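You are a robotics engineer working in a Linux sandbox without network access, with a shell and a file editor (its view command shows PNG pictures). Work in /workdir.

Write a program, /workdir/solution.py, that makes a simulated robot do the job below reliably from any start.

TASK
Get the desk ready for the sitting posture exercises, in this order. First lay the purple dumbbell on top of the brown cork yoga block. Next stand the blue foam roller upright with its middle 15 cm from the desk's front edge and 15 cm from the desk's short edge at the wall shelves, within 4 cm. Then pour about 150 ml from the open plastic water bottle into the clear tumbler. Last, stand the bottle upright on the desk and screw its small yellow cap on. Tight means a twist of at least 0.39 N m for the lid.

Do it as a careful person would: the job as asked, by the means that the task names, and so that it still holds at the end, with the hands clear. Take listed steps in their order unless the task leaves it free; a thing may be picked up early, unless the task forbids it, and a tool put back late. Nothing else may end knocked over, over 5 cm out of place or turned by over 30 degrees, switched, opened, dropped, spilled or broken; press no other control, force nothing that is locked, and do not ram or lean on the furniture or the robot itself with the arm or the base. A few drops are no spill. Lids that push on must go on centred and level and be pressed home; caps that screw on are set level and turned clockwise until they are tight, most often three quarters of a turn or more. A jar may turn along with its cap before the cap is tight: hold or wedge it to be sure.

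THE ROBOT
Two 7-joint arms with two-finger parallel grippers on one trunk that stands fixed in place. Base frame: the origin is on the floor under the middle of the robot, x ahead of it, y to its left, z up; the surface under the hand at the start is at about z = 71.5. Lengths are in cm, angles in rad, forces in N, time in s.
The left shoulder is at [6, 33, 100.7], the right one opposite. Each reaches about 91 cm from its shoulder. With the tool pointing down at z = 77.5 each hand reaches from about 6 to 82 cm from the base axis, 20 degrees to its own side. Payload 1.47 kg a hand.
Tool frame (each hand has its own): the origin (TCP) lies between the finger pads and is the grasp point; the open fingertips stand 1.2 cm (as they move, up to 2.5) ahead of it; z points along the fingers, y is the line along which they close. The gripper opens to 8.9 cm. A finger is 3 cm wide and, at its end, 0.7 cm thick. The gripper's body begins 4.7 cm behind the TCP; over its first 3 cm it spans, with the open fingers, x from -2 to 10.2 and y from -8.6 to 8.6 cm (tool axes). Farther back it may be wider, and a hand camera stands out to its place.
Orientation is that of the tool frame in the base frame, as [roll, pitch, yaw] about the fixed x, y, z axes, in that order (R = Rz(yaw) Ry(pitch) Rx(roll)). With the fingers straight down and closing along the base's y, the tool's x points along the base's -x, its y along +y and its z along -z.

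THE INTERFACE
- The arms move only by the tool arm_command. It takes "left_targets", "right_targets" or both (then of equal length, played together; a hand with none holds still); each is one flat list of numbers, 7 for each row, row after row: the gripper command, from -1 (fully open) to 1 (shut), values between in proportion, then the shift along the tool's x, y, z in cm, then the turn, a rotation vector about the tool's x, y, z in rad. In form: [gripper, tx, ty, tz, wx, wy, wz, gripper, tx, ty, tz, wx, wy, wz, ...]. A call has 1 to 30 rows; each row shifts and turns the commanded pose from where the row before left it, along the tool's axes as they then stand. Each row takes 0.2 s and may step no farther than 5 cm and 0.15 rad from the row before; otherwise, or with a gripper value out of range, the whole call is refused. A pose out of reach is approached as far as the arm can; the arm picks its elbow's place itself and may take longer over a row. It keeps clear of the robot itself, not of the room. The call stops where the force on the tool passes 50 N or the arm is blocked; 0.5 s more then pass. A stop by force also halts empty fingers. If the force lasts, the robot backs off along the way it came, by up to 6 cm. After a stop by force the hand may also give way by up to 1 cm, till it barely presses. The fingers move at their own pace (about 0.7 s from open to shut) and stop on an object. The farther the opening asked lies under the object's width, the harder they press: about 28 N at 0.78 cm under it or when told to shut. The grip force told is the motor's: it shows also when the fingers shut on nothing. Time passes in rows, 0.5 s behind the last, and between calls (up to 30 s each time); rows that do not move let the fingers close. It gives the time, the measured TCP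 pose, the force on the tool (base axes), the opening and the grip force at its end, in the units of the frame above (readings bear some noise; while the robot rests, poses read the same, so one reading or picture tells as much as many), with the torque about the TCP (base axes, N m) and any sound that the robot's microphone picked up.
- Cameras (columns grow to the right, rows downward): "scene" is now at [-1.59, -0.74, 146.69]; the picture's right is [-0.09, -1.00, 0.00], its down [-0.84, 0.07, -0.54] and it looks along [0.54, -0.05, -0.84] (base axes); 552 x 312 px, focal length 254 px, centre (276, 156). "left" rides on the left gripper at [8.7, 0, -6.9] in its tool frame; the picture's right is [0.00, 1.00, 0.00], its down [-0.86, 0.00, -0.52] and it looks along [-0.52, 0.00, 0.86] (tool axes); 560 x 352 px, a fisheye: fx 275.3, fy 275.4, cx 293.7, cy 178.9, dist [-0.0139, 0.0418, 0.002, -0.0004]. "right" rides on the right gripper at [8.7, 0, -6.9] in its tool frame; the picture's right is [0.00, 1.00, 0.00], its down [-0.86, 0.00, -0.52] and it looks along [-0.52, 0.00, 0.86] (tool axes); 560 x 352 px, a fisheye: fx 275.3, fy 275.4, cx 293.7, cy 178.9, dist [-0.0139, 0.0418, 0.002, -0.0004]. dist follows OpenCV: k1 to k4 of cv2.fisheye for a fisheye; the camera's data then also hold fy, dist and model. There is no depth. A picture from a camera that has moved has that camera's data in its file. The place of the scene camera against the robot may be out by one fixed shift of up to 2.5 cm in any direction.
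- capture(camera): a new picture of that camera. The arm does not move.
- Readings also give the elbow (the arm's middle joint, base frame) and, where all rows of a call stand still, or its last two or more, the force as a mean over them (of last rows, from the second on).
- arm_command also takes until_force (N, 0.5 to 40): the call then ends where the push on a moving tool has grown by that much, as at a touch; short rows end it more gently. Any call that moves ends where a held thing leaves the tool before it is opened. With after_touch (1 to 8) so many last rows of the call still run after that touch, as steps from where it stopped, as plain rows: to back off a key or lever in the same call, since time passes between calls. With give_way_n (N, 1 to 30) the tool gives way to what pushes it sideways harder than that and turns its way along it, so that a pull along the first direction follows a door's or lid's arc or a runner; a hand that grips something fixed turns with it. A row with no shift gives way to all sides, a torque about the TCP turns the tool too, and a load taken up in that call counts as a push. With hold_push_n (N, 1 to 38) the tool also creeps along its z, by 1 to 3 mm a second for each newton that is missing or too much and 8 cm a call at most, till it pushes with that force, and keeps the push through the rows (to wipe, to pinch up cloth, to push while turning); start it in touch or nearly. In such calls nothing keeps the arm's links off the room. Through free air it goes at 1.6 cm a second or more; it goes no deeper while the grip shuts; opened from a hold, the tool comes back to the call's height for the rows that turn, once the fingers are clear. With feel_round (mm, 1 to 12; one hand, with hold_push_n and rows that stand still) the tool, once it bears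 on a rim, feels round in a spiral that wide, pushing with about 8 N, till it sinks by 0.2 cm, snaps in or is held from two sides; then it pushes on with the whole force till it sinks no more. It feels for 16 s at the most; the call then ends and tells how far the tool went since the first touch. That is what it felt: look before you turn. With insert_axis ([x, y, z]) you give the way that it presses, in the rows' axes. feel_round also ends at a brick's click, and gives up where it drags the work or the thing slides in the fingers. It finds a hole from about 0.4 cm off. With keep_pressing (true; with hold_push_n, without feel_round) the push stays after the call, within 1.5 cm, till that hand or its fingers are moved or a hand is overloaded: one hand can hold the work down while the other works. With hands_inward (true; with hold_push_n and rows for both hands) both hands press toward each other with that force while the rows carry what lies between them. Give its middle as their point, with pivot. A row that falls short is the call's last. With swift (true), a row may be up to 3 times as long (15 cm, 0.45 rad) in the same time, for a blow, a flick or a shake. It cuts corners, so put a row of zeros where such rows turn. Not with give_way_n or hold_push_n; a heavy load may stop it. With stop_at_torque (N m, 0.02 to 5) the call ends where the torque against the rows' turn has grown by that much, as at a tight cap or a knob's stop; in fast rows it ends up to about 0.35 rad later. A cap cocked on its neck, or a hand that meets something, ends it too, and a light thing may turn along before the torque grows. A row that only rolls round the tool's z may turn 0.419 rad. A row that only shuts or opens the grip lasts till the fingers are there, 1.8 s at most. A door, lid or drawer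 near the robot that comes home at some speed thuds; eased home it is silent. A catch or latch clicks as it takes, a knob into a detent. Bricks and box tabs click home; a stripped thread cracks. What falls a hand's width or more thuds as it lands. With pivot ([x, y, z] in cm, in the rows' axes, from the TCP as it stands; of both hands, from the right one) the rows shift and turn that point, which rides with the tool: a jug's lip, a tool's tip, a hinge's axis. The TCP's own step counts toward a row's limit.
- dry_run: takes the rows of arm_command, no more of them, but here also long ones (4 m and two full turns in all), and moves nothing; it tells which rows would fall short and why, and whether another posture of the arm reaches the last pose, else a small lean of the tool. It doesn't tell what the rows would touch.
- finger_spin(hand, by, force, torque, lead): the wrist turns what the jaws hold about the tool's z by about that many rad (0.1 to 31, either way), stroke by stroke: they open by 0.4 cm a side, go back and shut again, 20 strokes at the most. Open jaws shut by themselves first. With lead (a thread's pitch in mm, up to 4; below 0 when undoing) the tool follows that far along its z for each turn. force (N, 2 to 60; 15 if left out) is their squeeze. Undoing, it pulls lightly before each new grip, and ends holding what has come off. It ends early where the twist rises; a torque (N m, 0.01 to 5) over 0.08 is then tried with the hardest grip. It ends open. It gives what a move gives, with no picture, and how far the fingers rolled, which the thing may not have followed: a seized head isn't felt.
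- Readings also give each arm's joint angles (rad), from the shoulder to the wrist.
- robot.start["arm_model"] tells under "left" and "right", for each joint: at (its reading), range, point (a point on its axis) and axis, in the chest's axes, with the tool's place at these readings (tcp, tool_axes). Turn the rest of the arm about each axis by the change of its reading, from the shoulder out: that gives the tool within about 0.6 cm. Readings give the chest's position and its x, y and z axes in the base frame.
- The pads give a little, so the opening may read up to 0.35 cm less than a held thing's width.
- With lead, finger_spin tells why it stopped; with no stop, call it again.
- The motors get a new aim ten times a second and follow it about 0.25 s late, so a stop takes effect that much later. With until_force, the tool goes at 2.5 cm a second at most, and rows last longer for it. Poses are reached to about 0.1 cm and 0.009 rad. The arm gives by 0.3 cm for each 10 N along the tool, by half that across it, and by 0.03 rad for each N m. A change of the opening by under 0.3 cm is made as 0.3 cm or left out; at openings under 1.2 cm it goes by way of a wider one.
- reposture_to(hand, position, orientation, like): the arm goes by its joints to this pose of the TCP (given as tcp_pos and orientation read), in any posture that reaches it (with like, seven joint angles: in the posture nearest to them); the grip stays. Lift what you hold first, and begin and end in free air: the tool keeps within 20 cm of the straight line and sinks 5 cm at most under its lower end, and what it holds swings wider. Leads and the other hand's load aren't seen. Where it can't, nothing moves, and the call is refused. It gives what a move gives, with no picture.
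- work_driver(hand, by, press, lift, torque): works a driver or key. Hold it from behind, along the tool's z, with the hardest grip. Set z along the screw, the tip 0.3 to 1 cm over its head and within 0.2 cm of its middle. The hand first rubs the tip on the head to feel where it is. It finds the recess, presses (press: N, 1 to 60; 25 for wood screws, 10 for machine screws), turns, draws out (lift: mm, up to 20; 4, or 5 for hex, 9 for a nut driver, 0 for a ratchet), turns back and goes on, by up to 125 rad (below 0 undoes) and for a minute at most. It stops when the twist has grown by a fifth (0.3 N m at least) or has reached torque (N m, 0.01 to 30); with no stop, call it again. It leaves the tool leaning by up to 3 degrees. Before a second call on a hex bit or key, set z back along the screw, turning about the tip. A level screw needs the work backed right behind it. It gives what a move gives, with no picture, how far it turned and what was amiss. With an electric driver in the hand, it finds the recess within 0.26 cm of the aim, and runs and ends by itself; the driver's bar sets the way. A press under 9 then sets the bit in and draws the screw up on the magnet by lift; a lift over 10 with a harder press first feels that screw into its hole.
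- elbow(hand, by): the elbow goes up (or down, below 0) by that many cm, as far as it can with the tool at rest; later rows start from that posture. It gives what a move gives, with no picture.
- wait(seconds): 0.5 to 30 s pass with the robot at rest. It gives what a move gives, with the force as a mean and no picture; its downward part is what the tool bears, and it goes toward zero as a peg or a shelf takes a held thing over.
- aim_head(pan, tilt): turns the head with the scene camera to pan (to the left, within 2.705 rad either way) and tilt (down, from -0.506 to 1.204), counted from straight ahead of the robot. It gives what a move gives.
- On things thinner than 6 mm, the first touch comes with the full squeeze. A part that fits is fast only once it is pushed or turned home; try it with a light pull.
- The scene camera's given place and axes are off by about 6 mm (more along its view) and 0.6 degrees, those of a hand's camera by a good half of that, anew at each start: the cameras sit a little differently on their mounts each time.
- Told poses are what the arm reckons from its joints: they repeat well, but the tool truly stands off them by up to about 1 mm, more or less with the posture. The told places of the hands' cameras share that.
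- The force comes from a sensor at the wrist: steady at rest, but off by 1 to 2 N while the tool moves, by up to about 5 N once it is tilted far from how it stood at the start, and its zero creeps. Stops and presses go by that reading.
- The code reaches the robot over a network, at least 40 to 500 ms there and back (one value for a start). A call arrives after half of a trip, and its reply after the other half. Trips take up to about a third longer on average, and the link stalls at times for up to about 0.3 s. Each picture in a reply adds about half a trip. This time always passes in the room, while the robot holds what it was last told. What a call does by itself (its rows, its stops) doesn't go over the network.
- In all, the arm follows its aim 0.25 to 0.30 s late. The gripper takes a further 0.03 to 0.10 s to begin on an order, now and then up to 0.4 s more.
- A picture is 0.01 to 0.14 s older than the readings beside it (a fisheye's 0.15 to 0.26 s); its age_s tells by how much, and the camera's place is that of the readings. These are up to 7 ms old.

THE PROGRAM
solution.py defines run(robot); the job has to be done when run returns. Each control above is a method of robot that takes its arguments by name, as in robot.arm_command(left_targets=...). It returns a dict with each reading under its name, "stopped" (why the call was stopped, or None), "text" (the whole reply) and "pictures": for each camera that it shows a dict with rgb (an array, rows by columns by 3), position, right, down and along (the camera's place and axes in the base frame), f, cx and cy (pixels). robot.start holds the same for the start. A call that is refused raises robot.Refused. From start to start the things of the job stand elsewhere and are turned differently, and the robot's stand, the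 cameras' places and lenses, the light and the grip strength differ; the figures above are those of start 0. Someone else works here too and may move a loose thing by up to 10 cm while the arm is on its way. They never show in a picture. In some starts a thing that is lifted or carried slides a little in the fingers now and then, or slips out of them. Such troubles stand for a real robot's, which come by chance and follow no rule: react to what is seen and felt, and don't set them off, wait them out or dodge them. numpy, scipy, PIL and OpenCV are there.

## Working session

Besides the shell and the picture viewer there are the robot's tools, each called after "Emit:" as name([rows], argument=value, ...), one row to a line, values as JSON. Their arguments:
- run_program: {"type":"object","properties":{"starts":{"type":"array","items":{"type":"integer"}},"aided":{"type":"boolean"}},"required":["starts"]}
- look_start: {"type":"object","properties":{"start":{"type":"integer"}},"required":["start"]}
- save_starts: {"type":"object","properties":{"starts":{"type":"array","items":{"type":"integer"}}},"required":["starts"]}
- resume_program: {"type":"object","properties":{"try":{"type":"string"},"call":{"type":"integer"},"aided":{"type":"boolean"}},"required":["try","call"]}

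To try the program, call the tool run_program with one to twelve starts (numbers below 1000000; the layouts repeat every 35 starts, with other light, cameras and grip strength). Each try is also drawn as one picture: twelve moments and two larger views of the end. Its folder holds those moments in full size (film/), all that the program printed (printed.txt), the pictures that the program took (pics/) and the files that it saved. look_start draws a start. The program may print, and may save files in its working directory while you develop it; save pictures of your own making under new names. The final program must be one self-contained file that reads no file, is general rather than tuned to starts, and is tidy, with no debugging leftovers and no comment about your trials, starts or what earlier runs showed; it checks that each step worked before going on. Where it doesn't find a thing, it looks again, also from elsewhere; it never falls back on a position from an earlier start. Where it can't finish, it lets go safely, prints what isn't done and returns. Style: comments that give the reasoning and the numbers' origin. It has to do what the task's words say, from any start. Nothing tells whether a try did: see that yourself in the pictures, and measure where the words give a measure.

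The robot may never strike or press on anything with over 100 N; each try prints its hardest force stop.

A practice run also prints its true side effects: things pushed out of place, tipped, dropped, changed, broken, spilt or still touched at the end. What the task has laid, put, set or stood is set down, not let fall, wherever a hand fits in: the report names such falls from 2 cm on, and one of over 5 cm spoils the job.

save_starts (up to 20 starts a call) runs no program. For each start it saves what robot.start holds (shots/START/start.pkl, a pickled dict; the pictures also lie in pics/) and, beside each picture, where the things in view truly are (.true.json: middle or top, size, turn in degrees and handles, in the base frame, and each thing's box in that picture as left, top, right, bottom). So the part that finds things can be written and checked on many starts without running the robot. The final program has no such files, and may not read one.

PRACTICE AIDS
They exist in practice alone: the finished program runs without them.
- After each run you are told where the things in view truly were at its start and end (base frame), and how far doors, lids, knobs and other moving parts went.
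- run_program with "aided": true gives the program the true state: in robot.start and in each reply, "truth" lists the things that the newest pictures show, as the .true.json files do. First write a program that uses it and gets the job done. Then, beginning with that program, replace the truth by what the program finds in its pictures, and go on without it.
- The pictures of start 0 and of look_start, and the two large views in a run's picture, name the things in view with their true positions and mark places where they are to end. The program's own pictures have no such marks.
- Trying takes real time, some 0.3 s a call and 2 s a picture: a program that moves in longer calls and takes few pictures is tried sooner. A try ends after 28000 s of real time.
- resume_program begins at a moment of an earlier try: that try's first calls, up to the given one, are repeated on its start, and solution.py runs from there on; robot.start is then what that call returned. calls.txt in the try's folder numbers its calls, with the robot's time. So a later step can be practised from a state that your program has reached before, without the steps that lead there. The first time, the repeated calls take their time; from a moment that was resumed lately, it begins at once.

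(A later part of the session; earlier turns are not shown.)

```bash
cd /workdir; cat src/65_motions.py
```

```text
# ----------------------------------------------------------------------------
# The motions of the job.
# ----------------------------------------------------------------------------

LOW = ("desk", "timer", "low row", "cap")      # what fingers come close to down at the desk


def in_tool(balls, place, frame):
    """Balls given in the base frame (m by 4), as seen from each of the tool poses."""
    centres = (balls[:, :3] - place[..., None, :]) @ frame
    return np.concatenate([centres, np.broadcast_to(balls[:, 3:], centres.shape[:-1] + (1,))], -1)


def upright_balls(at, shape):
    return np.array([(at[0], at[1], DESK_Z + z, radius) for z, radius in shape])


def level(x, y):
    return point(np.stack([x, y], -1), 0.0)


def camera_pose(eye, target, top):
    """Tool pose that puts the hand camera at eye, looking at target, with top up in the picture."""
    frame = tool_frame(target - eye, top) @ turn((0, CAMERA_LEAN, 0))
    return eye - apply(frame, CAMERA_IN_TOOL), frame


class Watch(Motion):
    """Stand where the hand's camera sees the given points past the blockers."""

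    samples = 2500
    least_gap = 1.5

    def __init__(self, arm, room, points, blockers, slope=(0.45, 1.2), distance=(28, 65), unlike=()):
        self.spans = {"bearing": (-np.pi, np.pi), "slope": slope, "distance": distance, "roll": (-np.pi, np.pi)}
        super().__init__(arm, room)
        self.points, self.blockers, self.unlike = points, blockers, unlike

    def draw(self, n, rng):
        return rng.uniform(self.low, self.high, (n, len(self.low)))

    def eye(self, c):
        outward = heading(c["bearing"]) * np.cos(c["slope"])[:, None] + UP * np.sin(c["slope"])[:, None]
        return self.points.mean(0) + outward * c["distance"][:, None]

    def steps(self, c):
        eye, target = self.eye(c), self.points.mean(0)
        top = apply(turn_about(unit(target - eye), c["roll"]), UP)
        return {"watch": Step(*camera_pose(eye, target, top), FULL_OPENING)}

    def dislike(self, c):
        eye = self.eye(c)
        shares = np.linspace(0.06, 0.85, 12)[:, None, None, None]
        sight = self.points + shares * (eye[:, None] - self.points)
        hidden = np.zeros(sight.shape[1:3], bool)
        for blocker in self.blockers:
            hidden |= (blocker.distance(sight) < 0).any(0)
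        same = sum(np.maximum(25 - norm(eye - other), 0) for other in self.unlike)
        return 40 * hidden.mean(1) + 0.12 * c["distance"] + 0.5 * same


class BackOff(Motion):
    """Draw the open fingers straight back from a thing, then rise to free air."""

    spans = {"rise": (0, 18), "ahead": (-12, 12), "aside": (-12, 12)}
    least_gap = -1.4

    def __init__(self, arm, room, pose, opening, thing):
        super().__init__(arm, room)
        self.start, self.opening, self.thing = pose, opening, thing

    def steps(self, c):
        place, frame = self.start
        back = place - 8 * frame[:, 2] + UP * 1.5
        away = back + level(c["ahead"], c["aside"]) + UP * c["rise"][:, None]
        return {"back": Step(back, frame, self.opening, None, LOW + ("block",), (self.thing,)),
                "away": Step(away, frame, self.opening)}

    def dislike(self, c):
        return 0.6 * (18 - c["rise"]) + 0.1 * np.hypot(c["ahead"], c["aside"])


class LayDumbbell(Motion):
    """Take the handle across its middle and lay it along the block's middle."""

    spans = {"flip": (-1, 1), "roll": (-0.5, 0.5), "pitch": (-0.55, 0.55), "turn": (-np.pi, np.pi),
             "skew": (-0.3, 0.3), "ahead": (-8, 25), "aside": (-20, 12), "higher": (0, 28)}
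    in_hand = ("flip", "roll", "pitch")
    samples = 4000
    opening = 5.0        # 1 cm to spare on each side of the handle
    lift = 11.0          # clears the block (7.5) and the desk's low row (7)

    def grasp(self, c, xy, yaw, floor):
        """Fingers leaning by roll and pitch, as deep as they can go with their
        lowest corner 0.3 cm over the floor."""
        along = heading(yaw + np.pi * (c["flip"] > 0))
        frame = turn_about(along, c["roll"]) @ turn_about(np.cross(UP, along), c["pitch"]) @ tool_frame(-UP, along)
        sink = np.abs(frame[:, 2, :])
        lowest = sink @ (1.5, self.opening / 2 + 0.7, tip_reach(BELL_HANDLE))
        back = np.maximum(lowest + 0.3 - BELL_FLATS / 2, 0.3) / sink[:, 2]
        return point(xy, floor + BELL_FLATS / 2) - back[:, None] * frame[..., 2], frame

    def steps(self, c):
        at, goal, floor = self.room.at["dumbbell"], self.room.at["block"], self.room.bell_floor
        place, frame = self.grasp(c, at, at[2], floor)
        swing = c["turn"] + wrap(goal[2] - at[2] - c["turn"], np.pi) + c["skew"]
        laid, laid_frame = self.grasp(c, goal, at[2] + swing, DESK_Z + BLOCK_SIZE[2])
        lift = self.lift - (floor - DESK_Z)
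        up = place + lift * (UP - frame[..., 2] * (1, 1, 0))
        near, over = place - 6 * frame[..., 2], point(laid, up[:, 2])
        via = (up + over) / 2 + level(c["ahead"], c["aside"]) + UP * c["higher"][:, None]
        middle, along = point(at, floor + BELL_FLATS / 2), heading(at[2])
        load = in_tool(np.array([(*(middle + s * along), r) for s, r in
                                 ((-6.4, 3.0), (-2, 1.6), (2, 1.6), (6.4, 3.0))]), place, frame)
        held, low = ("dumbbell",), LOW + ("block",)
        return {"hover": Step(near + 1.1 * (up - place), frame, self.opening),
                "near": Step(near, frame, self.opening, None, low + held),
                "grasp": Step(place, frame, self.opening, None, low, held),
                "up": Step(up, frame, BELL_HANDLE, load, low, held),
                "via": Step(via, turn_about(UP, swing / 2) @ frame, BELL_HANDLE, load, (), held),
                "over": Step(over, laid_frame, BELL_HANDLE, load, (), held),
                "down": Step(laid, laid_frame, self.opening, load, low, held),
                "off": Step(laid - 8 * laid_frame[..., 2], laid_frame, self.opening, None, low, held)}

    def dislike(self, c):
        return (8 * c["roll"] ** 2 + 6 * c["pitch"] ** 2 + 15 * c["skew"] ** 2 + 0.2 * c["higher"]
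                + 0.02 * np.hypot(c["ahead"], c["aside"]))


class StandRoller(Motion):
    """The roller is wider than the jaws but hollow: take it by its wall, from
    above, and carry it just clear of the desk."""

    spans = {"side": (-np.pi, np.pi), "flip": (-1, 1), "spin": (-0.4, 0.4), "ahead": (-14, 14),
             "aside": (-14, 14), "off_x": (-2, 2), "off_y": (-2, 2)}
    in_hand = ("side", "flip")
    opening = 5.0
    lift = 2.5
    depth = 1.5          # TCP under the rim: the pads hold 4 cm, the camera stays 3 cm clear

    def grasp(self, c, xy, spin):
        side = c["side"] + spin
        place = point(xy, DESK_Z + ROLLER_HEIGHT - self.depth) + heading(side) * (ROLLER_RADIUS + ROLLER_BORE) / 2
        return place, fingers_down(side + np.where(c["flip"] > 0, 1, -1) * np.pi / 2)

    def steps(self, c):
        at, lift = self.room.at["roller"], self.lift * UP
        goal = point(self.room.roller_goal(), 0.0) + level(c["off_x"], c["off_y"])
        place, frame = self.grasp(c, at, 0.0)
        via, via_frame = self.grasp(c, (goal + point(at, 0.0)) / 2 + level(c["ahead"], c["aside"]), c["spin"] / 2)
        stood, stood_frame = self.grasp(c, goal, c["spin"])
        load = in_tool(upright_balls(at, [(z, ROLLER_RADIUS) for z in (2, 7, 14, 21)]), place, frame)
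        held, wall = ("roller",), ROLLER_RADIUS - ROLLER_BORE
        return {"hover": Step(place + 15 * UP, frame, self.opening),
                "near": Step(place + 7 * UP, frame, self.opening),
                "grasp": Step(place, frame, self.opening, None, (), held),
                "up": Step(place + lift, frame, wall, load, LOW + ("block", "dumbbell"), held),
                "via": Step(via + lift, via_frame, wall, load, ("desk",), held),
                "over": Step(stood + lift, stood_frame, wall, load, ("desk",), held),
                "down": Step(stood, stood_frame, wall, load, ("desk",), held),
                "off": Step(stood + 9 * UP, stood_frame, self.opening, None, (), held)}

    def dislike(self, c):
        return 3 * np.hypot(c["off_x"], c["off_y"]) + 2 * c["spin"] ** 2 + 0.1 * np.hypot(c["ahead"], c["aside"])


class GripBottle(Motion):
    """Take the bottle from the side."""

    spans = {"approach": (-1.9, 1.9), "pitch": (0, 0.2)}
    in_hand = ("approach", "pitch")
    opening = FULL_OPENING
    height = 6.5         # keeps this hand's camera under the fingers that turn the cap
    lift = 3.0
    shape = ((2.6, 3.3), (6, 3.3), (9, 3.3), (12, 3.3), (15, 2.7), (17.5, 1.9), (20, 1.7))

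    def __init__(self, arm, room):
        super().__init__(arm, room)
        self.outward = np.arctan2(*(room.at["bottle"][:2] - arm.shoulder[:2])[::-1])

    def grasp(self, c):
        frame = tool_frame(heading(self.outward + c["approach"]) - UP * c["pitch"][:, None], UP)
        return np.tile(point(self.room.at["bottle"], DESK_Z + self.height), (len(frame), 1)), frame

    def steps(self, c):
        place, frame = self.grasp(c)
        near = place - 9 * heading(self.outward + c["approach"]) + 3 * UP
        return {"hover": Step(near + 14 * UP, frame, FULL_OPENING),
                "near": Step(near, frame, FULL_OPENING),
                "grasp": Step(place, frame, FULL_OPENING, None, (), ("bottle",))}


class Pour(GripBottle):
    """Carry the bottle low to the tumbler and tilt it there."""

    spans = {**GripBottle.spans, "spin": (-1.3, 1.3), "toward": (-2.0, 2.0), "ahead": (-12, 12), "aside": (-12, 12)}
    samples = 10000
    height = 9.0         # pads well inside the straight part (to 12.5), near the water's middle
    steepest = np.radians(96)        # leaves about 40 ml in the bottle

    def __init__(self, arm, room):
        super().__init__(arm, room)
        self.mouth = BOTTLE_HEIGHT - self.height     # from the pads to the lip, along the bottle

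    def tilted(self, c, tilt):
        """Tool pose at that tilt. The lip is over the tumbler from 40 degrees
        on, before even a full bottle runs, and as low as the bottle's foot over
        the desk and its neck over the rim allow."""
        toward = heading(self.outward + c["approach"] + c["spin"] + c["toward"])
        lean = turn(np.cross(UP, toward) * tilt)
        height = max(BOTTLE_HEIGHT * np.cos(tilt) + 2.0 * np.sin(tilt) + np.interp(tilt, (0, 0.9), (self.lift, 1.8)),
                     GLASS_HEIGHT + np.interp(tilt, (1.0, 1.5), (3.6, 2.2)))
        lip = point(self.room.at["tumbler"], DESK_Z + height) - toward * np.interp(tilt, (0, 0.7), (10.5, 1.2))
        return (lip - apply(lean, BOTTLE_LIP * toward + self.mouth * UP),
                lean @ turn_about(UP, c["spin"]) @ self.grasp(c)[1])

    def at_tilt(self, tilt):
        place, frame = self.tilted(self.named(self.choice[None]), tilt)
        return place[0], frame[0]

    def steps(self, c):
        place, frame = self.grasp(c)
        load = in_tool(upright_balls(self.room.at["bottle"], self.shape), place, frame)
        up, beside = place + self.lift * UP, self.tilted(c, 0.0)
        via = (up + beside[0]) / 2 + level(c["ahead"], c["aside"])
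        held = (2 * BOTTLE_RADIUS, load, ("desk",), ("bottle",))
        steps = {**super().steps(c), "up": Step(up, frame, *held)._replace(touch=LOW),
                 "via": Step(via, turn_about(UP, c["spin"] / 2) @ frame, *held), "beside": Step(*beside, *held)}
        # The neck has to come close to the rim, so only the body counts from here on.
        for tilt in np.linspace(0, self.steepest, 7)[1:]:
            steps[tilt] = Step(*self.tilted(c, tilt), held[0], load[:, :4], *held[2:])
        return steps

    def dislike(self, c):
        # Tilting about the closing line would leave the weight to the pads' friction alone.
        cost = 3 * np.cos(c["toward"]) ** 2 + 0.05 * np.hypot(c["ahead"], c["aside"])
        # While it is upright the bottle stays over the desk, where it could be set down.
        beside = self.tilted(c, 0.0)[0][:, 0]
        via = (self.room.at["bottle"][0] + beside) / 2 + c["ahead"]
        return cost + 2 * np.maximum(self.room.corner[0] + 3.5 - np.minimum(beside, via), 0)


class StandBottle(Motion):
    """Set the held, upright bottle down on a free spot, with room round it
    for the hand that fetches the cap."""

    spans = {"to_x": (-30, 30), "to_y": (-45, 45), "spin": (-1.3, 1.3), "ahead": (-10, 10), "aside": (-10, 10)}

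    def __init__(self, arm, room, pose, mouth):
        super().__init__(arm, room)
        self.start, self.height = pose, BOTTLE_HEIGHT - mouth

    def spot(self, c):
        return point(self.start[0], DESK_Z + self.height) + level(c["to_x"], c["to_y"])

    def steps(self, c):
        place, frame = self.start
        balls = upright_balls(place, GripBottle.shape) + (0, 0, place[2] - self.height - DESK_Z, 0)
        held = (2 * BOTTLE_RADIUS, in_tool(balls, place, frame), ("desk",), ("bottle",))
        stood, stood_frame = self.spot(c), turn_about(UP, c["spin"]) @ frame
        over = stood + GripBottle.lift * UP
        via = (place + over) / 2 + level(c["ahead"], c["aside"])
        return {"via": Step(via, turn_about(UP, c["spin"] / 2) @ frame, *held),
                "over": Step(over, stood_frame, *held),
                "down": Step(stood, stood_frame, FULL_OPENING, *held[1:]),
                "off": Step(stood - 8 * stood_frame[..., 2] + 1.5 * UP, stood_frame, FULL_OPENING, None, (), ("bottle",))}

    def dislike(self, c):
        spot, (front, left) = self.spot(c)[:, :2], self.room.corner
        # Midway between the shoulders both arms reach the bottle well.
        cost = 0.15 * norm(spot - (front + 17, -15)) + 0.05 * np.hypot(c["ahead"], c["aside"])
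        for name, wanted in (("cap", 13), ("tumbler", 13), ("roller", 26)):
            if name in self.room.at:
                cost = cost + np.maximum(wanted - norm(spot - self.room.at[name][:2]), 0)
        return cost + 10 * np.maximum(front + 7 - spot[:, 0], 0)


class PutCapOn(Motion):
    """Take the cap from above and bring it onto the neck, with room to twist."""

    spans = {"yaw": (-np.pi, np.pi), "spin": (-1.6, 1.6)}
    in_hand = ("yaw",)
    opening = 5.2
    height = 0.2 + tip_reach(2 * CAP_RADIUS)     # TCP over the cap's lower edge
    stroke = 1.4         # what finger_spin turns the hand by, with a margin

    def steps(self, c):
        place, frame = point(self.room.at["cap"], DESK_Z + self.height), fingers_down(c["yaw"])
        seat, yaw = point(self.room.at["bottle"], DESK_Z + CAP_SEAT + self.height), c["yaw"] + c["spin"]
        on = (self.opening, None, ("bottle",))
        return {"hover": Step(place + 17 * UP, frame, self.opening),
                "near": Step(place + 6 * UP, frame, self.opening),
                "grasp": Step(place, frame, self.opening, None, LOW),
                "up": Step(point(place, seat[2] + 5), frame, 2 * CAP_RADIUS, None, LOW),
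                "over": Step(seat + 5 * UP, fingers_down(yaw), *on),
                "down": Step(seat, fingers_down(yaw), *on),
                "one way": Step(seat, fingers_down(yaw - self.stroke), *on),
                "other way": Step(seat, fingers_down(yaw + self.stroke), *on)}

    def dislike(self, c):
        return 0.3 * np.abs(c["spin"])
```

```bash
cd /workdir; cat src/70_job.py; cat dev/aided.py dev/logs.py dev/pt.py dev/t5.py dev/build.py
```

```text
# ----------------------------------------------------------------------------
# Working with two hands: one does the work, the other lends its camera.
# ----------------------------------------------------------------------------

OTHER = {"left": "right", "right": "left"}


class Hands:
    def __init__(self, robot):
        self.rig, self.room = Rig(robot), Room()
        self.arms = self.rig.arms
        self.rng = np.random.default_rng(0)
        self.stale = set()       # things that have to be looked for
        self.held = {}           # hand: name of the thing between its fingers, and their opening round it

    # ---- Moving -------------------------------------------------------------

    def body(self, hand):
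        return Balls.round(self.arms[hand], self.rig.joints(hand), self.rig.width(hand))

    def around(self, hand):
        return {**self.room.obstacles(), "other arm": self.body(OTHER[hand])}

    def plan(self, motion, other_arm=None):
        """Without other_arm, only what that arm cannot move out of the way counts."""
        hand = motion.arm.name
        if other_arm is None:
            other_arm = Balls(np.float32([self.arms[OTHER[hand]].shoulder + z * UP for z in (-15, 0, 8)]),
                              np.float32([9, 15, 14]))
        obstacles = {**self.room.obstacles(), "other arm": other_arm}
        if not any(motion.plan(self.rig.joints(hand), obstacles, self.rng) for _ in range(3)):
            raise Again(f"no clear way for the {hand} arm")

    def adapt(self, motion, begin=None, keep=()):
        hand = motion.arm.name
        if not motion.adapt(self.rig.joints(hand), self.around(hand), self.rng, begin, keep):
            raise Again(f"no clear way on for the {hand} arm")

    def reach(self, motion):
        """Joint move to the posture in which the motion begins."""
        hand = motion.arm.name
        for attempt in range(4):
            route = joint_route(motion.arm, self.rig.joints(hand), motion.posture, self.rig.width(hand),
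                                self.around(hand), self.rng, direct=attempt == 0)
            if route and self.rig.swing(hand, route):
                return
        raise Again(f"no route for the {hand} arm")

    def watch(self, hand, points, blockers=(), keep_clear=(), **how):
        """Takes the hand to where its camera sees the points."""
        other_arm = Balls.joined([self.body(OTHER[hand]), *keep_clear])
        blockers = list(blockers or [other_arm]) + [self.room.solid(n) for n in ("roller",) if n in self.room.at]
        for attempts_left in (2, 1, 0):
            motion = Watch(self.arms[hand], self.room, points, blockers, **how)
            self.plan(motion, other_arm)
            try:
                return self.reach(motion)
            except Again:
                if not attempts_left:
                    raise

    def prepare(self, motion, points, during, **how):
        """Plans a motion, posts the other hand clear of it, where it sees the
        points from that step on, and goes to the motion's beginning."""
        self.plan(motion)
        self.watch(OTHER[motion.arm.name], points, [motion.swept(during)], [motion.swept()], **how)
        self.reach(motion)

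    def go(self, motion, *names, **how):
        stopped = self.rig.glide(motion.arm.name, [motion.pose(name) for name in names], **how)
        if stopped:
            raise Again(stopped)

    # ---- Taking and leaving -------------------------------------------------

    def take(self, motion, name, widths):
        """Closes in on a thing, looking for it anew at each stage since someone
        may have moved it, and grips it. Gives the force on the unloaded hand."""
        hand = motion.arm.name
        self.rig.grip(hand, motion.opening)
        self.spot(name, hand)
        for _ in range(3):
            self.adapt(motion)
            self.go(motion, "hover", "near")
            if self.spot(name, hand) < 1.2:
                break
            self.rig.move(hand, self.rig.pose(hand)[0] + 12 * UP)
        else:
            raise Again(f"the {name} does not stay where it is seen")
        self.adapt(motion, "near", motion.in_hand)
        self.held[hand] = (name, motion.opening)
        self.go(motion, "near")
        # 5 N is well over the 1 to 2 N that the sensor is off while moving.
        self.go(motion, "grasp", step=1.0, until_force=5)
        unloaded = self.rig.weigh(hand)
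        if not widths[0] < self.rig.grip(hand, 0.0) < widths[1]:
            raise Again(f"the fingers did not close on the {name}")
        return unloaded

    def carry(self, motion, *names, step=2.5):
        hand = motion.arm.name
        before = self.rig.width(hand)
        self.go(motion, *names, step=step, spin=0.1)
        if abs(self.rig.width(hand) - before) > 0.7:
            raise Again(f"the {self.held[hand][0]} slipped")

    def check_weight(self, hand, unloaded, least):
        """A thing that slid down to the desk still fills the fingers; only its weight tells."""
        weight = unloaded - self.rig.weigh(hand)
        if weight < least:
            raise Again(f"the hand does not bear the {self.held[hand][0]}")
        return weight

    def lower(self, hand, z, force):
        """Down until the held thing touches, which is expected at TCP height z."""
        place = self.rig.pose(hand)[0]
        return self.rig.move(hand, point(place, z - 0.9), step=0.25, ease=False, until_force=force)

    def let_go(self, hand):
        """Opens the fingers and takes the hand up to free air."""
        name, opening = self.held.pop(hand)
        self.rig.grip(hand, opening)
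        motion = BackOff(self.arms[hand], self.room, self.rig.pose(hand), opening, name)
        if motion.adapt(self.rig.joints(hand), self.around(hand), self.rng):
            self.rig.glide(hand, [motion.pose("back"), motion.pose("away")], step=2.5)
        else:
            self.rig.shift(hand, -6 * self.rig.pose(hand)[1][:, 2], step=1.5)

    def free_hands(self):
        """After a failed attempt: whatever is still held is set down, not dropped."""
        for hand in sorted(self.held, reverse=True):
            name = self.held[hand][0]
            if self.rig.asked[hand] == 0 and self.rig.width(hand) > 0.5:
                self.rig.move(hand, point(self.rig.pose(hand)[0], DESK_Z + 2), step=0.5, ease=False, until_force=4)
            self.let_go(hand)
            self.stale.add(name)

    # ---- Looking ------------------------------------------------------------

    def look(self, hand):
        return View(self.rig.picture(hand), [self.body(hand), self.body(OTHER[hand])])

    def sight(self, name, views, near=None):
        """Notes where the views show the thing. Tells whether they do."""
        at = FINDERS[name](views, self.room, near)
        if at is not None:
            # Both ends of the dumbbell and the block look alike: keep the turn continuous.
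            old = self.room.at.get(name, at)[2]
            self.room.at[name] = np.array([at[0], at[1], old + wrap(at[2] - old, np.pi)])
        return at is not None

    def spot(self, name, hand):
        """A new look at a thing from where the hand is. Gives how far it is from where it was."""
        old = self.room.at[name]
        if not self.sight(name, [self.look(hand)], old):
            self.stale.add(name)
            raise Again(f"the {name} is not in sight")
        change = self.room.at[name] - old
        return norm(change[:2]) + 5 * abs(change[2])

    def seek(self, name):
        """Looks for a thing from ever other places: first where it was, then all over the desk."""
        front, left = self.room.corner
        targets = [self.room.at[name][:2]] * 2 if name in self.room.at else []
        targets += [(front + behind, left - right) for behind, right in ((20, 55), (40, 15), (18, 85), (18, 25))] * 2
        views = []
        for target in targets:
            hand = "left" if target[1] > 0 else "right"
            try:
                self.watch(hand, ring(point(target, DESK_Z + 5), 10, 6), slope=(0.8, 1.4), distance=(42, 60),
                           unlike=[view.position for view in views])
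            except Again:
                continue
            views.append(self.look(hand))
            if self.sight(name, views[-2:]):
                self.stale.discard(name)
                return
        raise Trouble(f"the {name} is nowhere to be seen")

    def survey(self):
        """Four pictures from 54 cm over the desk, where the hands clear the
        roller by 14 cm. Leaning 25 degrees, they cover the desk from before its
        front edge to its back."""
        views = []
        for hand in OTHER:
            self.rig.move(hand, point(self.rig.pose(hand)[0], 117.0))
        for hand, y in (("right", -42), ("left", 6), ("left", 32), ("right", -14)):
            eye = np.array([24.0, y, DESK_Z + 54])
            if self.rig.move(hand, *camera_pose(eye, eye + (np.tan(0.44), 0, -1), (-1, 0, 0))):
                raise Trouble("the arm is blocked")
            views.append(self.look(hand))
        self.room.corner = self.find_corner(views)
        self.stale = {name for name in FINDERS if not self.sight(name, views)}

    def find_corner(self, views):
        for shift in ((0, 0, 0), (-5, 8, 0), (8, 0, 4), (0, -12, -4)):
            if any(shift):
                self.rig.shift("left", np.array(shift))
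                views = views + [self.look("left")]
            corner = find_desk_corner(views)
            if corner is not None:
                return corner
        raise Trouble("the desk's corner is not to be seen")


# ----------------------------------------------------------------------------
# The job.
# ----------------------------------------------------------------------------


def retained_ml(tilt):
    """Water that the bottle keeps at a tilt: what lies under its lip's level."""
    z = np.arange(0.05, BOTTLE_HEIGHT, 0.1)
    radius = np.interp(z, (0, 1.5, 12.8, 16, 19, BOTTLE_HEIGHT), (2.6, 3.15, 3.15, 2.25, 1.25, 1.1))
    s = np.clip(((BOTTLE_HEIGHT - z) / np.tan(tilt) - 1.1) / radius, -1, 1)
    return 0.1 * np.sum(radius ** 2 * (np.pi / 2 + np.arcsin(s) + s * np.sqrt(1 - s * s)))


def tilt_for(ml):
    tilts = np.linspace(Pour.steepest, 0.8, 80)
    return float(np.interp(ml, [retained_ml(tilt) for tilt in tilts], tilts))


class Job(Hands):
    def lay_dumbbell(self):
        room, motion = self.room, LayDumbbell(self.arms["left"], self.room)
        block = room.solid("block")
        top = block.centre + [(x, y, BLOCK_SIZE[2] / 2) for x in (-10, 0, 10) for y in (-5.5, 5.5)] @ block.frame.T
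        self.prepare(motion, top, "over", distance=(35, 70))
        self.spot("block", "right")
        unloaded = self.take(motion, "dumbbell", (2.3, 3.5))
        self.carry(motion, "up")
        self.check_weight("left", unloaded, 5.0)
        self.carry(motion, "via", "over")
        try:
            for _ in range(3):
                if self.spot("block", "right") < 1.0:
                    break
                self.adapt(motion, "over", motion.in_hand)
                self.carry(motion, "over")
        except Again:
            self.carry(motion, "via", "up")
            raise
        if not self.lower("left", motion.pose("down")[0][2], 6):
            raise Again("the dumbbell did not meet the block")
        room.at["dumbbell"], room.bell_floor = room.at["block"].copy(), DESK_Z + BLOCK_SIZE[2]
        self.let_go("left")
        self.spot("dumbbell", "left")
        if not self.dumbbell_is_on_block():
            raise Again("the dumbbell does not lie well on the block")

    def dumbbell_is_on_block(self):
        """The middles of both heads lie at least 1.5 cm inside the block's top."""
        at, block = self.room.at["dumbbell"], self.room.solid("block")
        heads = point(at, 0.0) + np.outer((-1, 1), heading(at[2])) * (BELL_LENGTH - BELL_HEAD_LENGTH) / 2
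        inside = block.half[:2] - np.abs((heads - block.centre) @ block.frame)[:, :2]
        return self.room.bell_floor > DESK_Z and inside.min() > 1.5

    def stand_roller(self):
        room, motion = self.room, StandRoller(self.arms["left"], self.room)
        self.prepare(motion, ring(point(room.roller_goal(), DESK_Z + ROLLER_HEIGHT + 4), 9, 6), "over",
                     slope=(0.1, 1.0), distance=(45, 85))
        unloaded = self.take(motion, "roller", (0.8, 2.4))
        self.carry(motion, "up", step=1.0)
        self.check_weight("left", unloaded, 1.5)
        self.carry(motion, "via", "over", step=1.5)
        if not self.lower("left", motion.pose("down")[0][2], 4):
            raise Again("the roller did not meet the desk")
        room.at["roller"] = point(room.roller_goal(), 0.0)
        self.let_go("left")
        self.spot("roller", "left")
        if self.roller_miss() > ROLLER_TOLERANCE - 1:
            raise Again("the roller is off its place")

    def roller_miss(self):
        return norm(self.room.at["roller"][:2] - self.room.roller_goal())

    def pour(self):
        room, motion = self.room, Pour(self.arms["left"], self.room)
        glass = np.vstack([ring(point(room.at["tumbler"], DESK_Z + z), 3.5, 6) for z in (4, GLASS_HEIGHT)])
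        self.prepare(motion, glass, "beside", slope=(0.45, 0.8), distance=(30, 55))
        self.spot("tumbler", "right")
        unloaded = self.take(motion, "bottle", (5.4, 6.8))
        self.carry(motion, "up", step=1.0)
        self.check_weight("left", unloaded, 1.2)
        for stage in ("via", "beside", "beside"):
            self.spot("tumbler", "right")
            self.adapt(motion, stage, motion.in_hand)
            self.carry(motion, stage, step=2.0)
        # The empty bottle weighs about 0.2 N, 100 ml of water 0.98 N.
        fill = (self.check_weight("left", unloaded, 1.2) - 0.2) / 0.0098
        self.tilt = 0.0
        try:
            self.meter(motion, fill)
        finally:
            self.tilt_to(motion, 0.0)
        self.stand_bottle(motion.mouth)

    def tilt_to(self, motion, tilt):
        count = int(abs(tilt - self.tilt) / 0.12) + 1
        poses = [motion.at_tilt(t) for t in np.linspace(self.tilt, tilt, count + 1)[1:]]
        self.tilt = tilt
        return self.rig.glide("left", poses, step=2.0, spin=0.07, ease=False)

    def meter(self, motion, fill):
        raise NotImplementedError

    def stand_bottle(self, mouth):
        motion = StandBottle(self.arms["left"], self.room, self.rig.pose("left"), mouth)
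        self.adapt(motion)
        self.carry(motion, "via", "over", step=2.0)
        if not self.lower("left", motion.pose("down")[0][2], 3.5):
            raise Again("the bottle did not meet the desk")
        self.room.at["bottle"] = point(self.rig.pose("left")[0], 0.0)
        self.let_go("left")
        self.spot("bottle", "left")

    def screw_cap_on(self):
        room, rig = self.room, self.rig
        cap = PutCapOn(self.arms["right"], room)
        self.prepare(cap, ring(point(room.at["bottle"], DESK_Z + 15), 3, 4), "over", slope=(0.2, 1.0))
        self.take(cap, "cap", (2.6, 3.5))
        self.carry(cap, "up", "over")
        hold = GripBottle(self.arms["left"], room)
        self.plan(hold, Balls.joined([self.body("right"), cap.swept("over")]))
        self.reach(hold)
        self.take(hold, "bottle", (5.4, 6.8))
        self.spot("bottle", "right")
        self.adapt(cap, "over", cap.in_hand)
        self.carry(cap, "over")
        self.seat_cap(cap)
        turned, tight = rig.screw("right", CAP_TORQUE)
        print("screw", turned, tight)  # DEV
        room.at.pop("cap")
        self.let_go("right")
        self.let_go("left")

    def seat_cap(self, motion):
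        rig, (seat, frame) = self.rig, motion.pose("down")
        offset = self.cap_to_neck()
        rig.move("right", point(rig.pose("right")[0] + offset, seat[2] + 1.5), step=1.5)
        self.lower("right", seat[2], 4)
        print("seat", rig.pose("right")[0][2] - seat[2])  # DEV
        if rig.pose("right")[0][2] > seat[2] + 0.3:
            rig.send("right", [np.zeros(6)] * 3, hold_push_n=8, feel_round=5)
            print("felt", rig.pose("right")[0][2] - seat[2], rig.now["stopped"])  # DEV

    def attempt(self, step, needs):
        """Does a step, afresh after each mishap."""
        for _ in range(5):
            for name in list(self.stale):
                self.seek(name)
            try:
                return step()
            except Again as mishap:
                print(f"{step.__name__}: {mishap}; trying again")
                self.free_hands()
                self.stale.update(needs)
        raise Trouble("five attempts failed")


def run(robot, job=Job):
    job = job(robot)
    steps = [("the dumbbell is not on the block", job.lay_dumbbell, ("dumbbell", "block")),
             ("the roller is not in its place", job.stand_roller, ("roller",)),
             ("the water is not poured", job.pour, ("bottle", "tumbler")),
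             ("the cap is not screwed on", job.screw_cap_on, ("bottle", "cap"))]
    try:
        job.survey()
        while steps:
            job.attempt(*steps[0][1:])
            steps.pop(0)
    except (Trouble, robot.Refused) as trouble:
        job.free_hands()
        print(f"Stopped: {trouble}. Not done: " + "; ".join(step[0] for step in steps) + ".")
    else:
        print("The job is done.")
"""Practice harness: logs every picture with the truth; optionally takes positions from the truth."""
import sys,pickle,time; sys.path.insert(0,'/workdir/dev')
import job as J; from job import *
np.set_printoptions(precision=2,suppress=True,linewidth=170)
NAMES={'dumbbell':'dumbbell','block':'yoga block','roller':'foam roller','bottle':'water bottle','tumbler':'tumbler','cap':'lid'}
class Tap:
    def __init__(s,robot): s._r=robot; s.truth={}; s.last={}; s.clock=0; s.note(robot.start)
    def note(s,r):
        if r.get('truth'): s.last={t['name']:t for t in r['truth']}; s.truth.update(s.last)
        s.clock=r.get('clock',s.clock)
    def __getattr__(s,k):
        v=getattr(s._r,k)
        if k in('start','Refused'): return v
        def f(**a):
            try: r=v(**a)
            except s._r.Refused as e: print('REFUSED',k,e); raise
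            s.note(r)
            if r.get('stopped'): print(f'   [{s.clock:.0f}]',k,r['stopped'][:90])
            return r
        return f
class Logged(Job):
    def __init__(s,robot):
        super().__init__(robot); s.tap=robot; s.log=[]; s.tag=''
    def say(s,*a): print(f'[{s.tap.clock:.0f}]',*a,flush=True)
    def true(s,name):
        t=s.tap.truth.get(NAMES[name]); return None if t is None else np.array([*t['centre'][:2],np.radians(t['yaw']) if name in('dumbbell','block') else 0])
    def look(s,hand):
        v=super().look(hand)
        v.rec=dict(i=len(s.log),hand=hand,pic=v.raw,truth=dict(s.tap.truth),seen=list(s.tap.last),clock=s.tap.clock,uses=[],tag=s.tag,bodies=[(b.centres,b.radii) for b in (s.body(hand),s.body(OTHER[hand]))],
                   poses={h:s.rig.pose(h) for h in OTHER},held=dict(s.held),at={k:x.copy() for k,x in s.room.at.items()},corner=s.room.corner,floor=s.room.bell_floor,tilt=getattr(s,'tilt',None))
        s.log.append(v.rec); return v
    def plan(s,m,other_arm=None):
        t=time.time()
        try: super().plan(m,other_arm)
        finally: s.say('plan',type(m).__name__,m.arm.name,getattr(m,'report',None),m.choice,round(time.time()-t,1))
    def adapt(s,m,begin=None,keep=()):
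        old=m.choice; super().adapt(m,begin,keep)
        if old is None or np.abs(old-m.choice).max()>1e-9: s.say('adapt',type(m).__name__,begin,m.choice)
    def check_weight(s,hand,unloaded,least):
        w=super().check_weight(hand,unloaded,least); s.say('weight',round(w,2),'width',s.rig.width(hand)); return w
    def lower(s,hand,z,force):
        r=super().lower(hand,z,force); s.say('lowered to',round(s.rig.pose(hand)[0][2]-z,2)); return r
    def attempt(s,step,needs):
        s.tag=step.__name__; s.say('==',s.tag); return super().attempt(step,needs)
class Aided(Logged):
    def sight(s,name,views,near=None):
        for v in views: v.rec['uses'].append(name)
        at=s.true(name)
        if at is None: s.say('no truth',name); return False
        if near is not None and norm(at[:2]-near[:2])>0.7: s.say('MOVED',name,near,at)
        old=s.room.at.get(name,at)[2]; s.room.at[name]=np.array([at[0],at[1],old+wrap(at[2]-old,np.pi)])
        if name=='dumbbell': s.room.bell_floor=DESK_Z+(7.5 if s.tap.truth['dumbbell']['centre'][2]>79 else 0)
        return True
    def find_corner(s,views):
        top=s.tap.truth['desk']['top']; return np.array((top[0]-42.5,top[1]+75))
    def cap_to_neck(s):
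        v=s.look('right'); v.rec['uses'].append('neck'); d=s.true('bottle')-s.true('cap'); s.say('cap to neck',d); return d
    def meter(s,motion,fill):
        s.say('fill',fill); s.tilt_to(motion,0.8); s.look('right').rec['uses'].append('mouth')
        t=tilt_for(fill+50); end=tilt_for(fill-170)
        while t<end:
            s.tilt_to(motion,t); s.look('right').rec['uses'].append('level'); t+=np.radians(1.3)
        s.say('tilt',np.degrees(t)); s.tilt_to(motion,0.8); s.rig.weigh('left'); s.look('right').rec['uses'].append('level')
_init=View.__init__
def _keep(v,p,b): _init(v,p,b); v.raw={k:x for k,x in p.items()}
View.__init__=_keep
def go(robot,cls):
    made=[]
    def make(r): made.append(cls(r)); return made[0]
    try: J.run(Tap(robot),make)
    finally: pickle.dump(made[0].log,open('log.pkl','wb'))
import sys,pickle,glob; sys.path.insert(0,'/workdir/dev')
from job import *; from mont import mont
np.set_printoptions(precision=2,suppress=True,linewidth=170)
NAMES={'dumbbell':'dumbbell','block':'yoga block','roller':'foam roller','bottle':'water bottle','tumbler':'tumbler','cap':'lid'}
def log(run): return pickle.load(open(f'/workdir/runs/{run}/log.pkl','rb'))
def runs(pat='*'): return sorted(f.split('/')[-2] for f in glob.glob(f'/workdir/runs/{pat}/log.pkl'))
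def view(rec):
    v=View(rec['pic'],[Balls(*b) for b in rec['bodies']]); v.rec=rec; v.rgb=rec['pic']['rgb']; return v
def true(rec,name):
    t=rec['truth'].get(NAMES[name]); return None if t is None else np.array([*t['centre'][:2],np.radians(t['yaw']) if name in('dumbbell','block') else 0])
if __name__=='__main__':
    L=log(sys.argv[1]); sel=eval(sys.argv[2]) if len(sys.argv)>2 else range(len(L)); sc=float(sys.argv[3]) if len(sys.argv)>3 else 0.6
    sel=[i for i in sel if i<len(L)]
    mont([L[i]['pic']['rgb'][...,::-1].copy() for i in sel],max(1,int(1700/(560*sc))),'/workdir/tmp/a.png',sc,[f"{i} {L[i]['hand'][0]} {','.join(L[i]['uses'])[:25]} t{L[i]['clock']:.0f}" for i in sel])
"""Perception against the truth in logged runs: pt.py PATTERN [names]"""
from logs import *; import time
def room_for(rec,corner):
    r=Room(); r.corner=corner; r.at={k:v.copy() for k,v in rec['at'].items()}; r.bell_floor=rec['floor']; return r
def one(run,names):
    L=log(run); top=L[3]['truth']['desk']['top']; corner=np.array((top[0]-42.5,top[1]+75)); out=[]
    def test(n,views,room,near,tag):
        t=time.time(); at=FINDERS[n](views,room,near); q=None
        if isinstance(at,tuple): at,q=at
        tr=true(views[-1].rec,n)
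        if tr is None: tr=next((true(x,n) for x in L if true(x,n) is not None),np.zeros(3))
        e=None if at is None else np.r_[at[:2]-tr[:2],np.degrees(wrap(at[2]-tr[2],np.pi))]
        out.append((n,tag,run,views[-1].rec['i'],e,q,time.time()-t)); return at
    V=[view(x) for x in L[:4]]
    if 'corner' in names:
        t=time.time(); c=find_desk_corner(V); out.append(('corner','survey',run,3,None if c is None else np.r_[c-corner,0],None,time.time()-t))
    room=Room(); room.corner=corner
    for n in FINDERS:
        if n in names:
            at=test(n,V,room,None,'survey')
        if true(L[3],n) is not None: room.at[n]=true(L[3],n)
    for rec in L[4:]:
        for n in set(rec['uses'])&set(FINDERS)&set(names):
            test(n,[view(rec)],room_for(rec,corner),rec['at'].get(n),rec['tag'][:6]+' '+rec['hand'][0])
    return out
if __name__=='__main__':
    from multiprocessing import Pool
    names=sys.argv[2].split(',') if len(sys.argv)>2 and sys.argv[2]!='all' else ['corner',*FINDERS]
    cv2.setNumThreads(1)
    with Pool(2) as p: R=sum(p.starmap(one,[(r,names) for r in runs(sys.argv[1])]),[])
    for key in sorted({(r[0],r[1]) for r in R}):
        rs=[r for r in R if (r[0],r[1])==key]; ok=[r for r in rs if r[4] is not None]
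        E=np.array([r[4] for r in ok]).reshape(-1,3); d=norm(E[:,:2]); qs=[r[5] for r in ok if r[5] is not None]
        print(key,len(rs),'none',len(rs)-len(ok),*(('med %.2f max %.2f yaw %.1f'%(np.median(d),d.max(),np.abs(E[:,2]).max()),) if len(ok) else ()),'q',np.percentile(qs,[0,10,50]) if qs else '','t %.1f'%max(r[6] for r in rs))
        for r in rs:
            if r[4] is None or norm(r[4][:2])>(1.0 if key[0]!='block' else 1.5) or abs(r[4][2])>6: print('      ',r[2],r[3],r[4],r[5])
import sys,time; sys.path.insert(0,'/workdir/dev')
from job import *; from summ import *
np.set_printoptions(precision=2,suppress=True,linewidth=170)
def room_of(s):
    T=truth(s); r=Room(); top=T['desk']['top']; r.corner=np.array((top[0]-42.5,top[1]+75))
    for k,n in (('dumbbell','dumbbell'),('block','yoga block'),('roller','foam roller'),('bottle','water bottle'),('tumbler','tumbler')):
        r.at[k]=np.array([*T[n]['centre'][:2],np.radians(T[n]['yaw'])])
    r.at['cap']=np.array([r.corner[0]+5,r.corner[1]-50,0]); return r
if __name__=='__main__':
  rng=np.random.default_rng(0)
  for s in [int(x) for x in sys.argv[1:]] or starts():
    if s>34: continue
    d=load(s); A={h:Arm(h,d) for h in ('left','right')}; r=room_of(s); Q={h:np.array(d[h+'_joint angles']) for h in A}
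    def base(o): return {'other arm':Balls(np.float32([A[o].shoulder+z*UP for z in (-15,0,8)]),np.float32([9,15,14]))}
    def go(m,tag,extra={}):
        h=m.arm.name; t=time.time(); o='left' if h=='right' else 'right'; ok=m.plan(Q[h],{**r.obstacles(),**base(o),**extra},rng)
        print(s,tag,ok,getattr(m,'report',''),round(time.time()-t,1),m.choice,flush=True); return ok
    m=LayDumbbell(A['left'],r)
    if go(m,'bell'):
        sw=m.swept(r.obstacles()); pts=point(r.at['block'],79.)+np.array([(a,b,0) for a in (-10,0,10) for b in (-5.5,5.5)])@turn(UP*r.at['block'][2]).T
        go(Watch(A['right'],r,pts,[r.solid('roller')]),'  watch',{'sw':sw})
    r.at['dumbbell']=r.at['block'].copy(); r.bell_floor=79
    go(StandRoller(A['left'],r),'roller'); r.at['roller']=np.array([*r.roller_goal(),0])
    m=Pour(A['left'],r)
    if go(m,'pour'):
        sw=m.swept(r.obstacles()); reh=m.rehearse(m.choice[None],m.posture[None],r.obstacles())
        go(Watch(A['right'],r,ring(point(r.at['tumbler'],75.5),3.3,6),[reh.trail[-2]],(0.45,0.9),(24,55)),'  watch',{'sw':sw})
        P,F=m.pose('beside'); q,_=A['left'].follow(reh.q,P[None],F[None],30)
        sb=StandBottle(A['left'],r,(P,F),m.mouth); ok=sb.adapt(q[0],{**r.obstacles(),**base('right')},rng); 
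        if ok: r.at['bottle']=sb.pose('down')[0]*[1,1,0]
        print('  stand',ok,r.at['bottle'])
    m=PutCapOn(A['right'],r)
    if go(m,'cap'):
        reh=m.rehearse(m.choice[None],m.posture[None],r.obstacles())
        go(GripBottle(A['left'],r),'hold',{'sw':Balls.joined(reh.trail[-28:])})
import glob,sys
def build(skip=()):
    return '\n\n'.join(open(f).read() for f in sorted(glob.glob('/workdir/src/*.py')) if not any(k in f for k in skip))
if __name__=='__main__':
    open(sys.argv[1] if len(sys.argv)>1 else '/workdir/dev/job.py','w').write(build())
```

```bash
cd /workdir; python3 dev/build.py; python3 dev/logs.py 014_start0 "range(0,20)" 0.6; cp tmp/a.png tmp/b.png; python3 dev/logs.py 014_start0 "range(20,45)" 0.6; cat runs/014_start0/printed.txt | head -80
```

```text
[11] no truth cap
[11] == lay_dumbbell
[11] plan Watch right (5.2, 2.5) [-3.14  1.11 42.    2.89] 0.3
[12] plan LayDumbbell left (6.5, 1.4) [-0.17  0.46 -0.02  2.06  0.1   6.61 -4.91  0.  ] 1.6
[12] plan Watch right (9.6, 2.5) [-1.14  0.7  65.96  1.36] 0.3
[41] weight 9.5 width 2.88
   [50] arm_command stopped in row 14 (left hand): the force on the tool changed by as much as was asked; the 
[50] lowered to 0.57
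[55] == stand_roller
[55] plan StandRoller left (1.3, 2.5) [-0.06  0.17 -0.02  1.6  -1.9  -0.02  0.07] 2.6
[55] plan Watch right (10.4, 2.5) [-1.57  0.1  73.75 -0.18] 0.3
REFUSED reposture_to it found no way there; nothing moved
REFUSED reposture_to it found no way there; nothing moved
[81] weight 6.28 width 2.09
   [88] arm_command stopped in row 12 (left hand): the force on the tool changed by as much as was asked; the 
[88] lowered to 0.02
[92] == pour
[92] plan Pour left (3.4, 2.2) [-0.88  0.02 -0.06  1.36 -1.6   3.72] 2.6
[92] plan Watch right (4.2, 2.5) [-2.18  0.55 30.19  0.42] 0.7
[121] weight 3.17 width 5.9
[127] weight 2.82 width 5.9
[127] fill 267.3469387755102
[140] tilt 92.35900494670481
[148] adapt StandBottle None [ 5.6  11.83  0.2   0.13 -1.59]
   [154] arm_command stopped in row 13 (left hand): the force on the tool changed by as much as was asked; the 
[154] lowered to 0.44
[159] == screw_cap_on
[159] plan PutCapOn right (2.5, 2.5) [ 2.21 -0.02] 4.4
[159] plan Watch left (3.7, 2.5) [ 0.83  0.5  28.   -0.48] 0.5
[186] plan GripBottle left (3.6, 0.9) [-0.92  0.11] 1.1
[189] adapt GripBottle None [-0.57  0.2 ]
[202] cap to neck [0. 0. 0.]
   [205] arm_command stopped in row 7 (right hand): the force on the tool changed by as much as was asked; the 
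[205] lowered to 0.34
seat 0.34097441648160043
felt 0.37097441648160157 None
   [239] finger_spin the twist at the wrist rose to the torque asked for
screw 4.555 True
The job is done.
```

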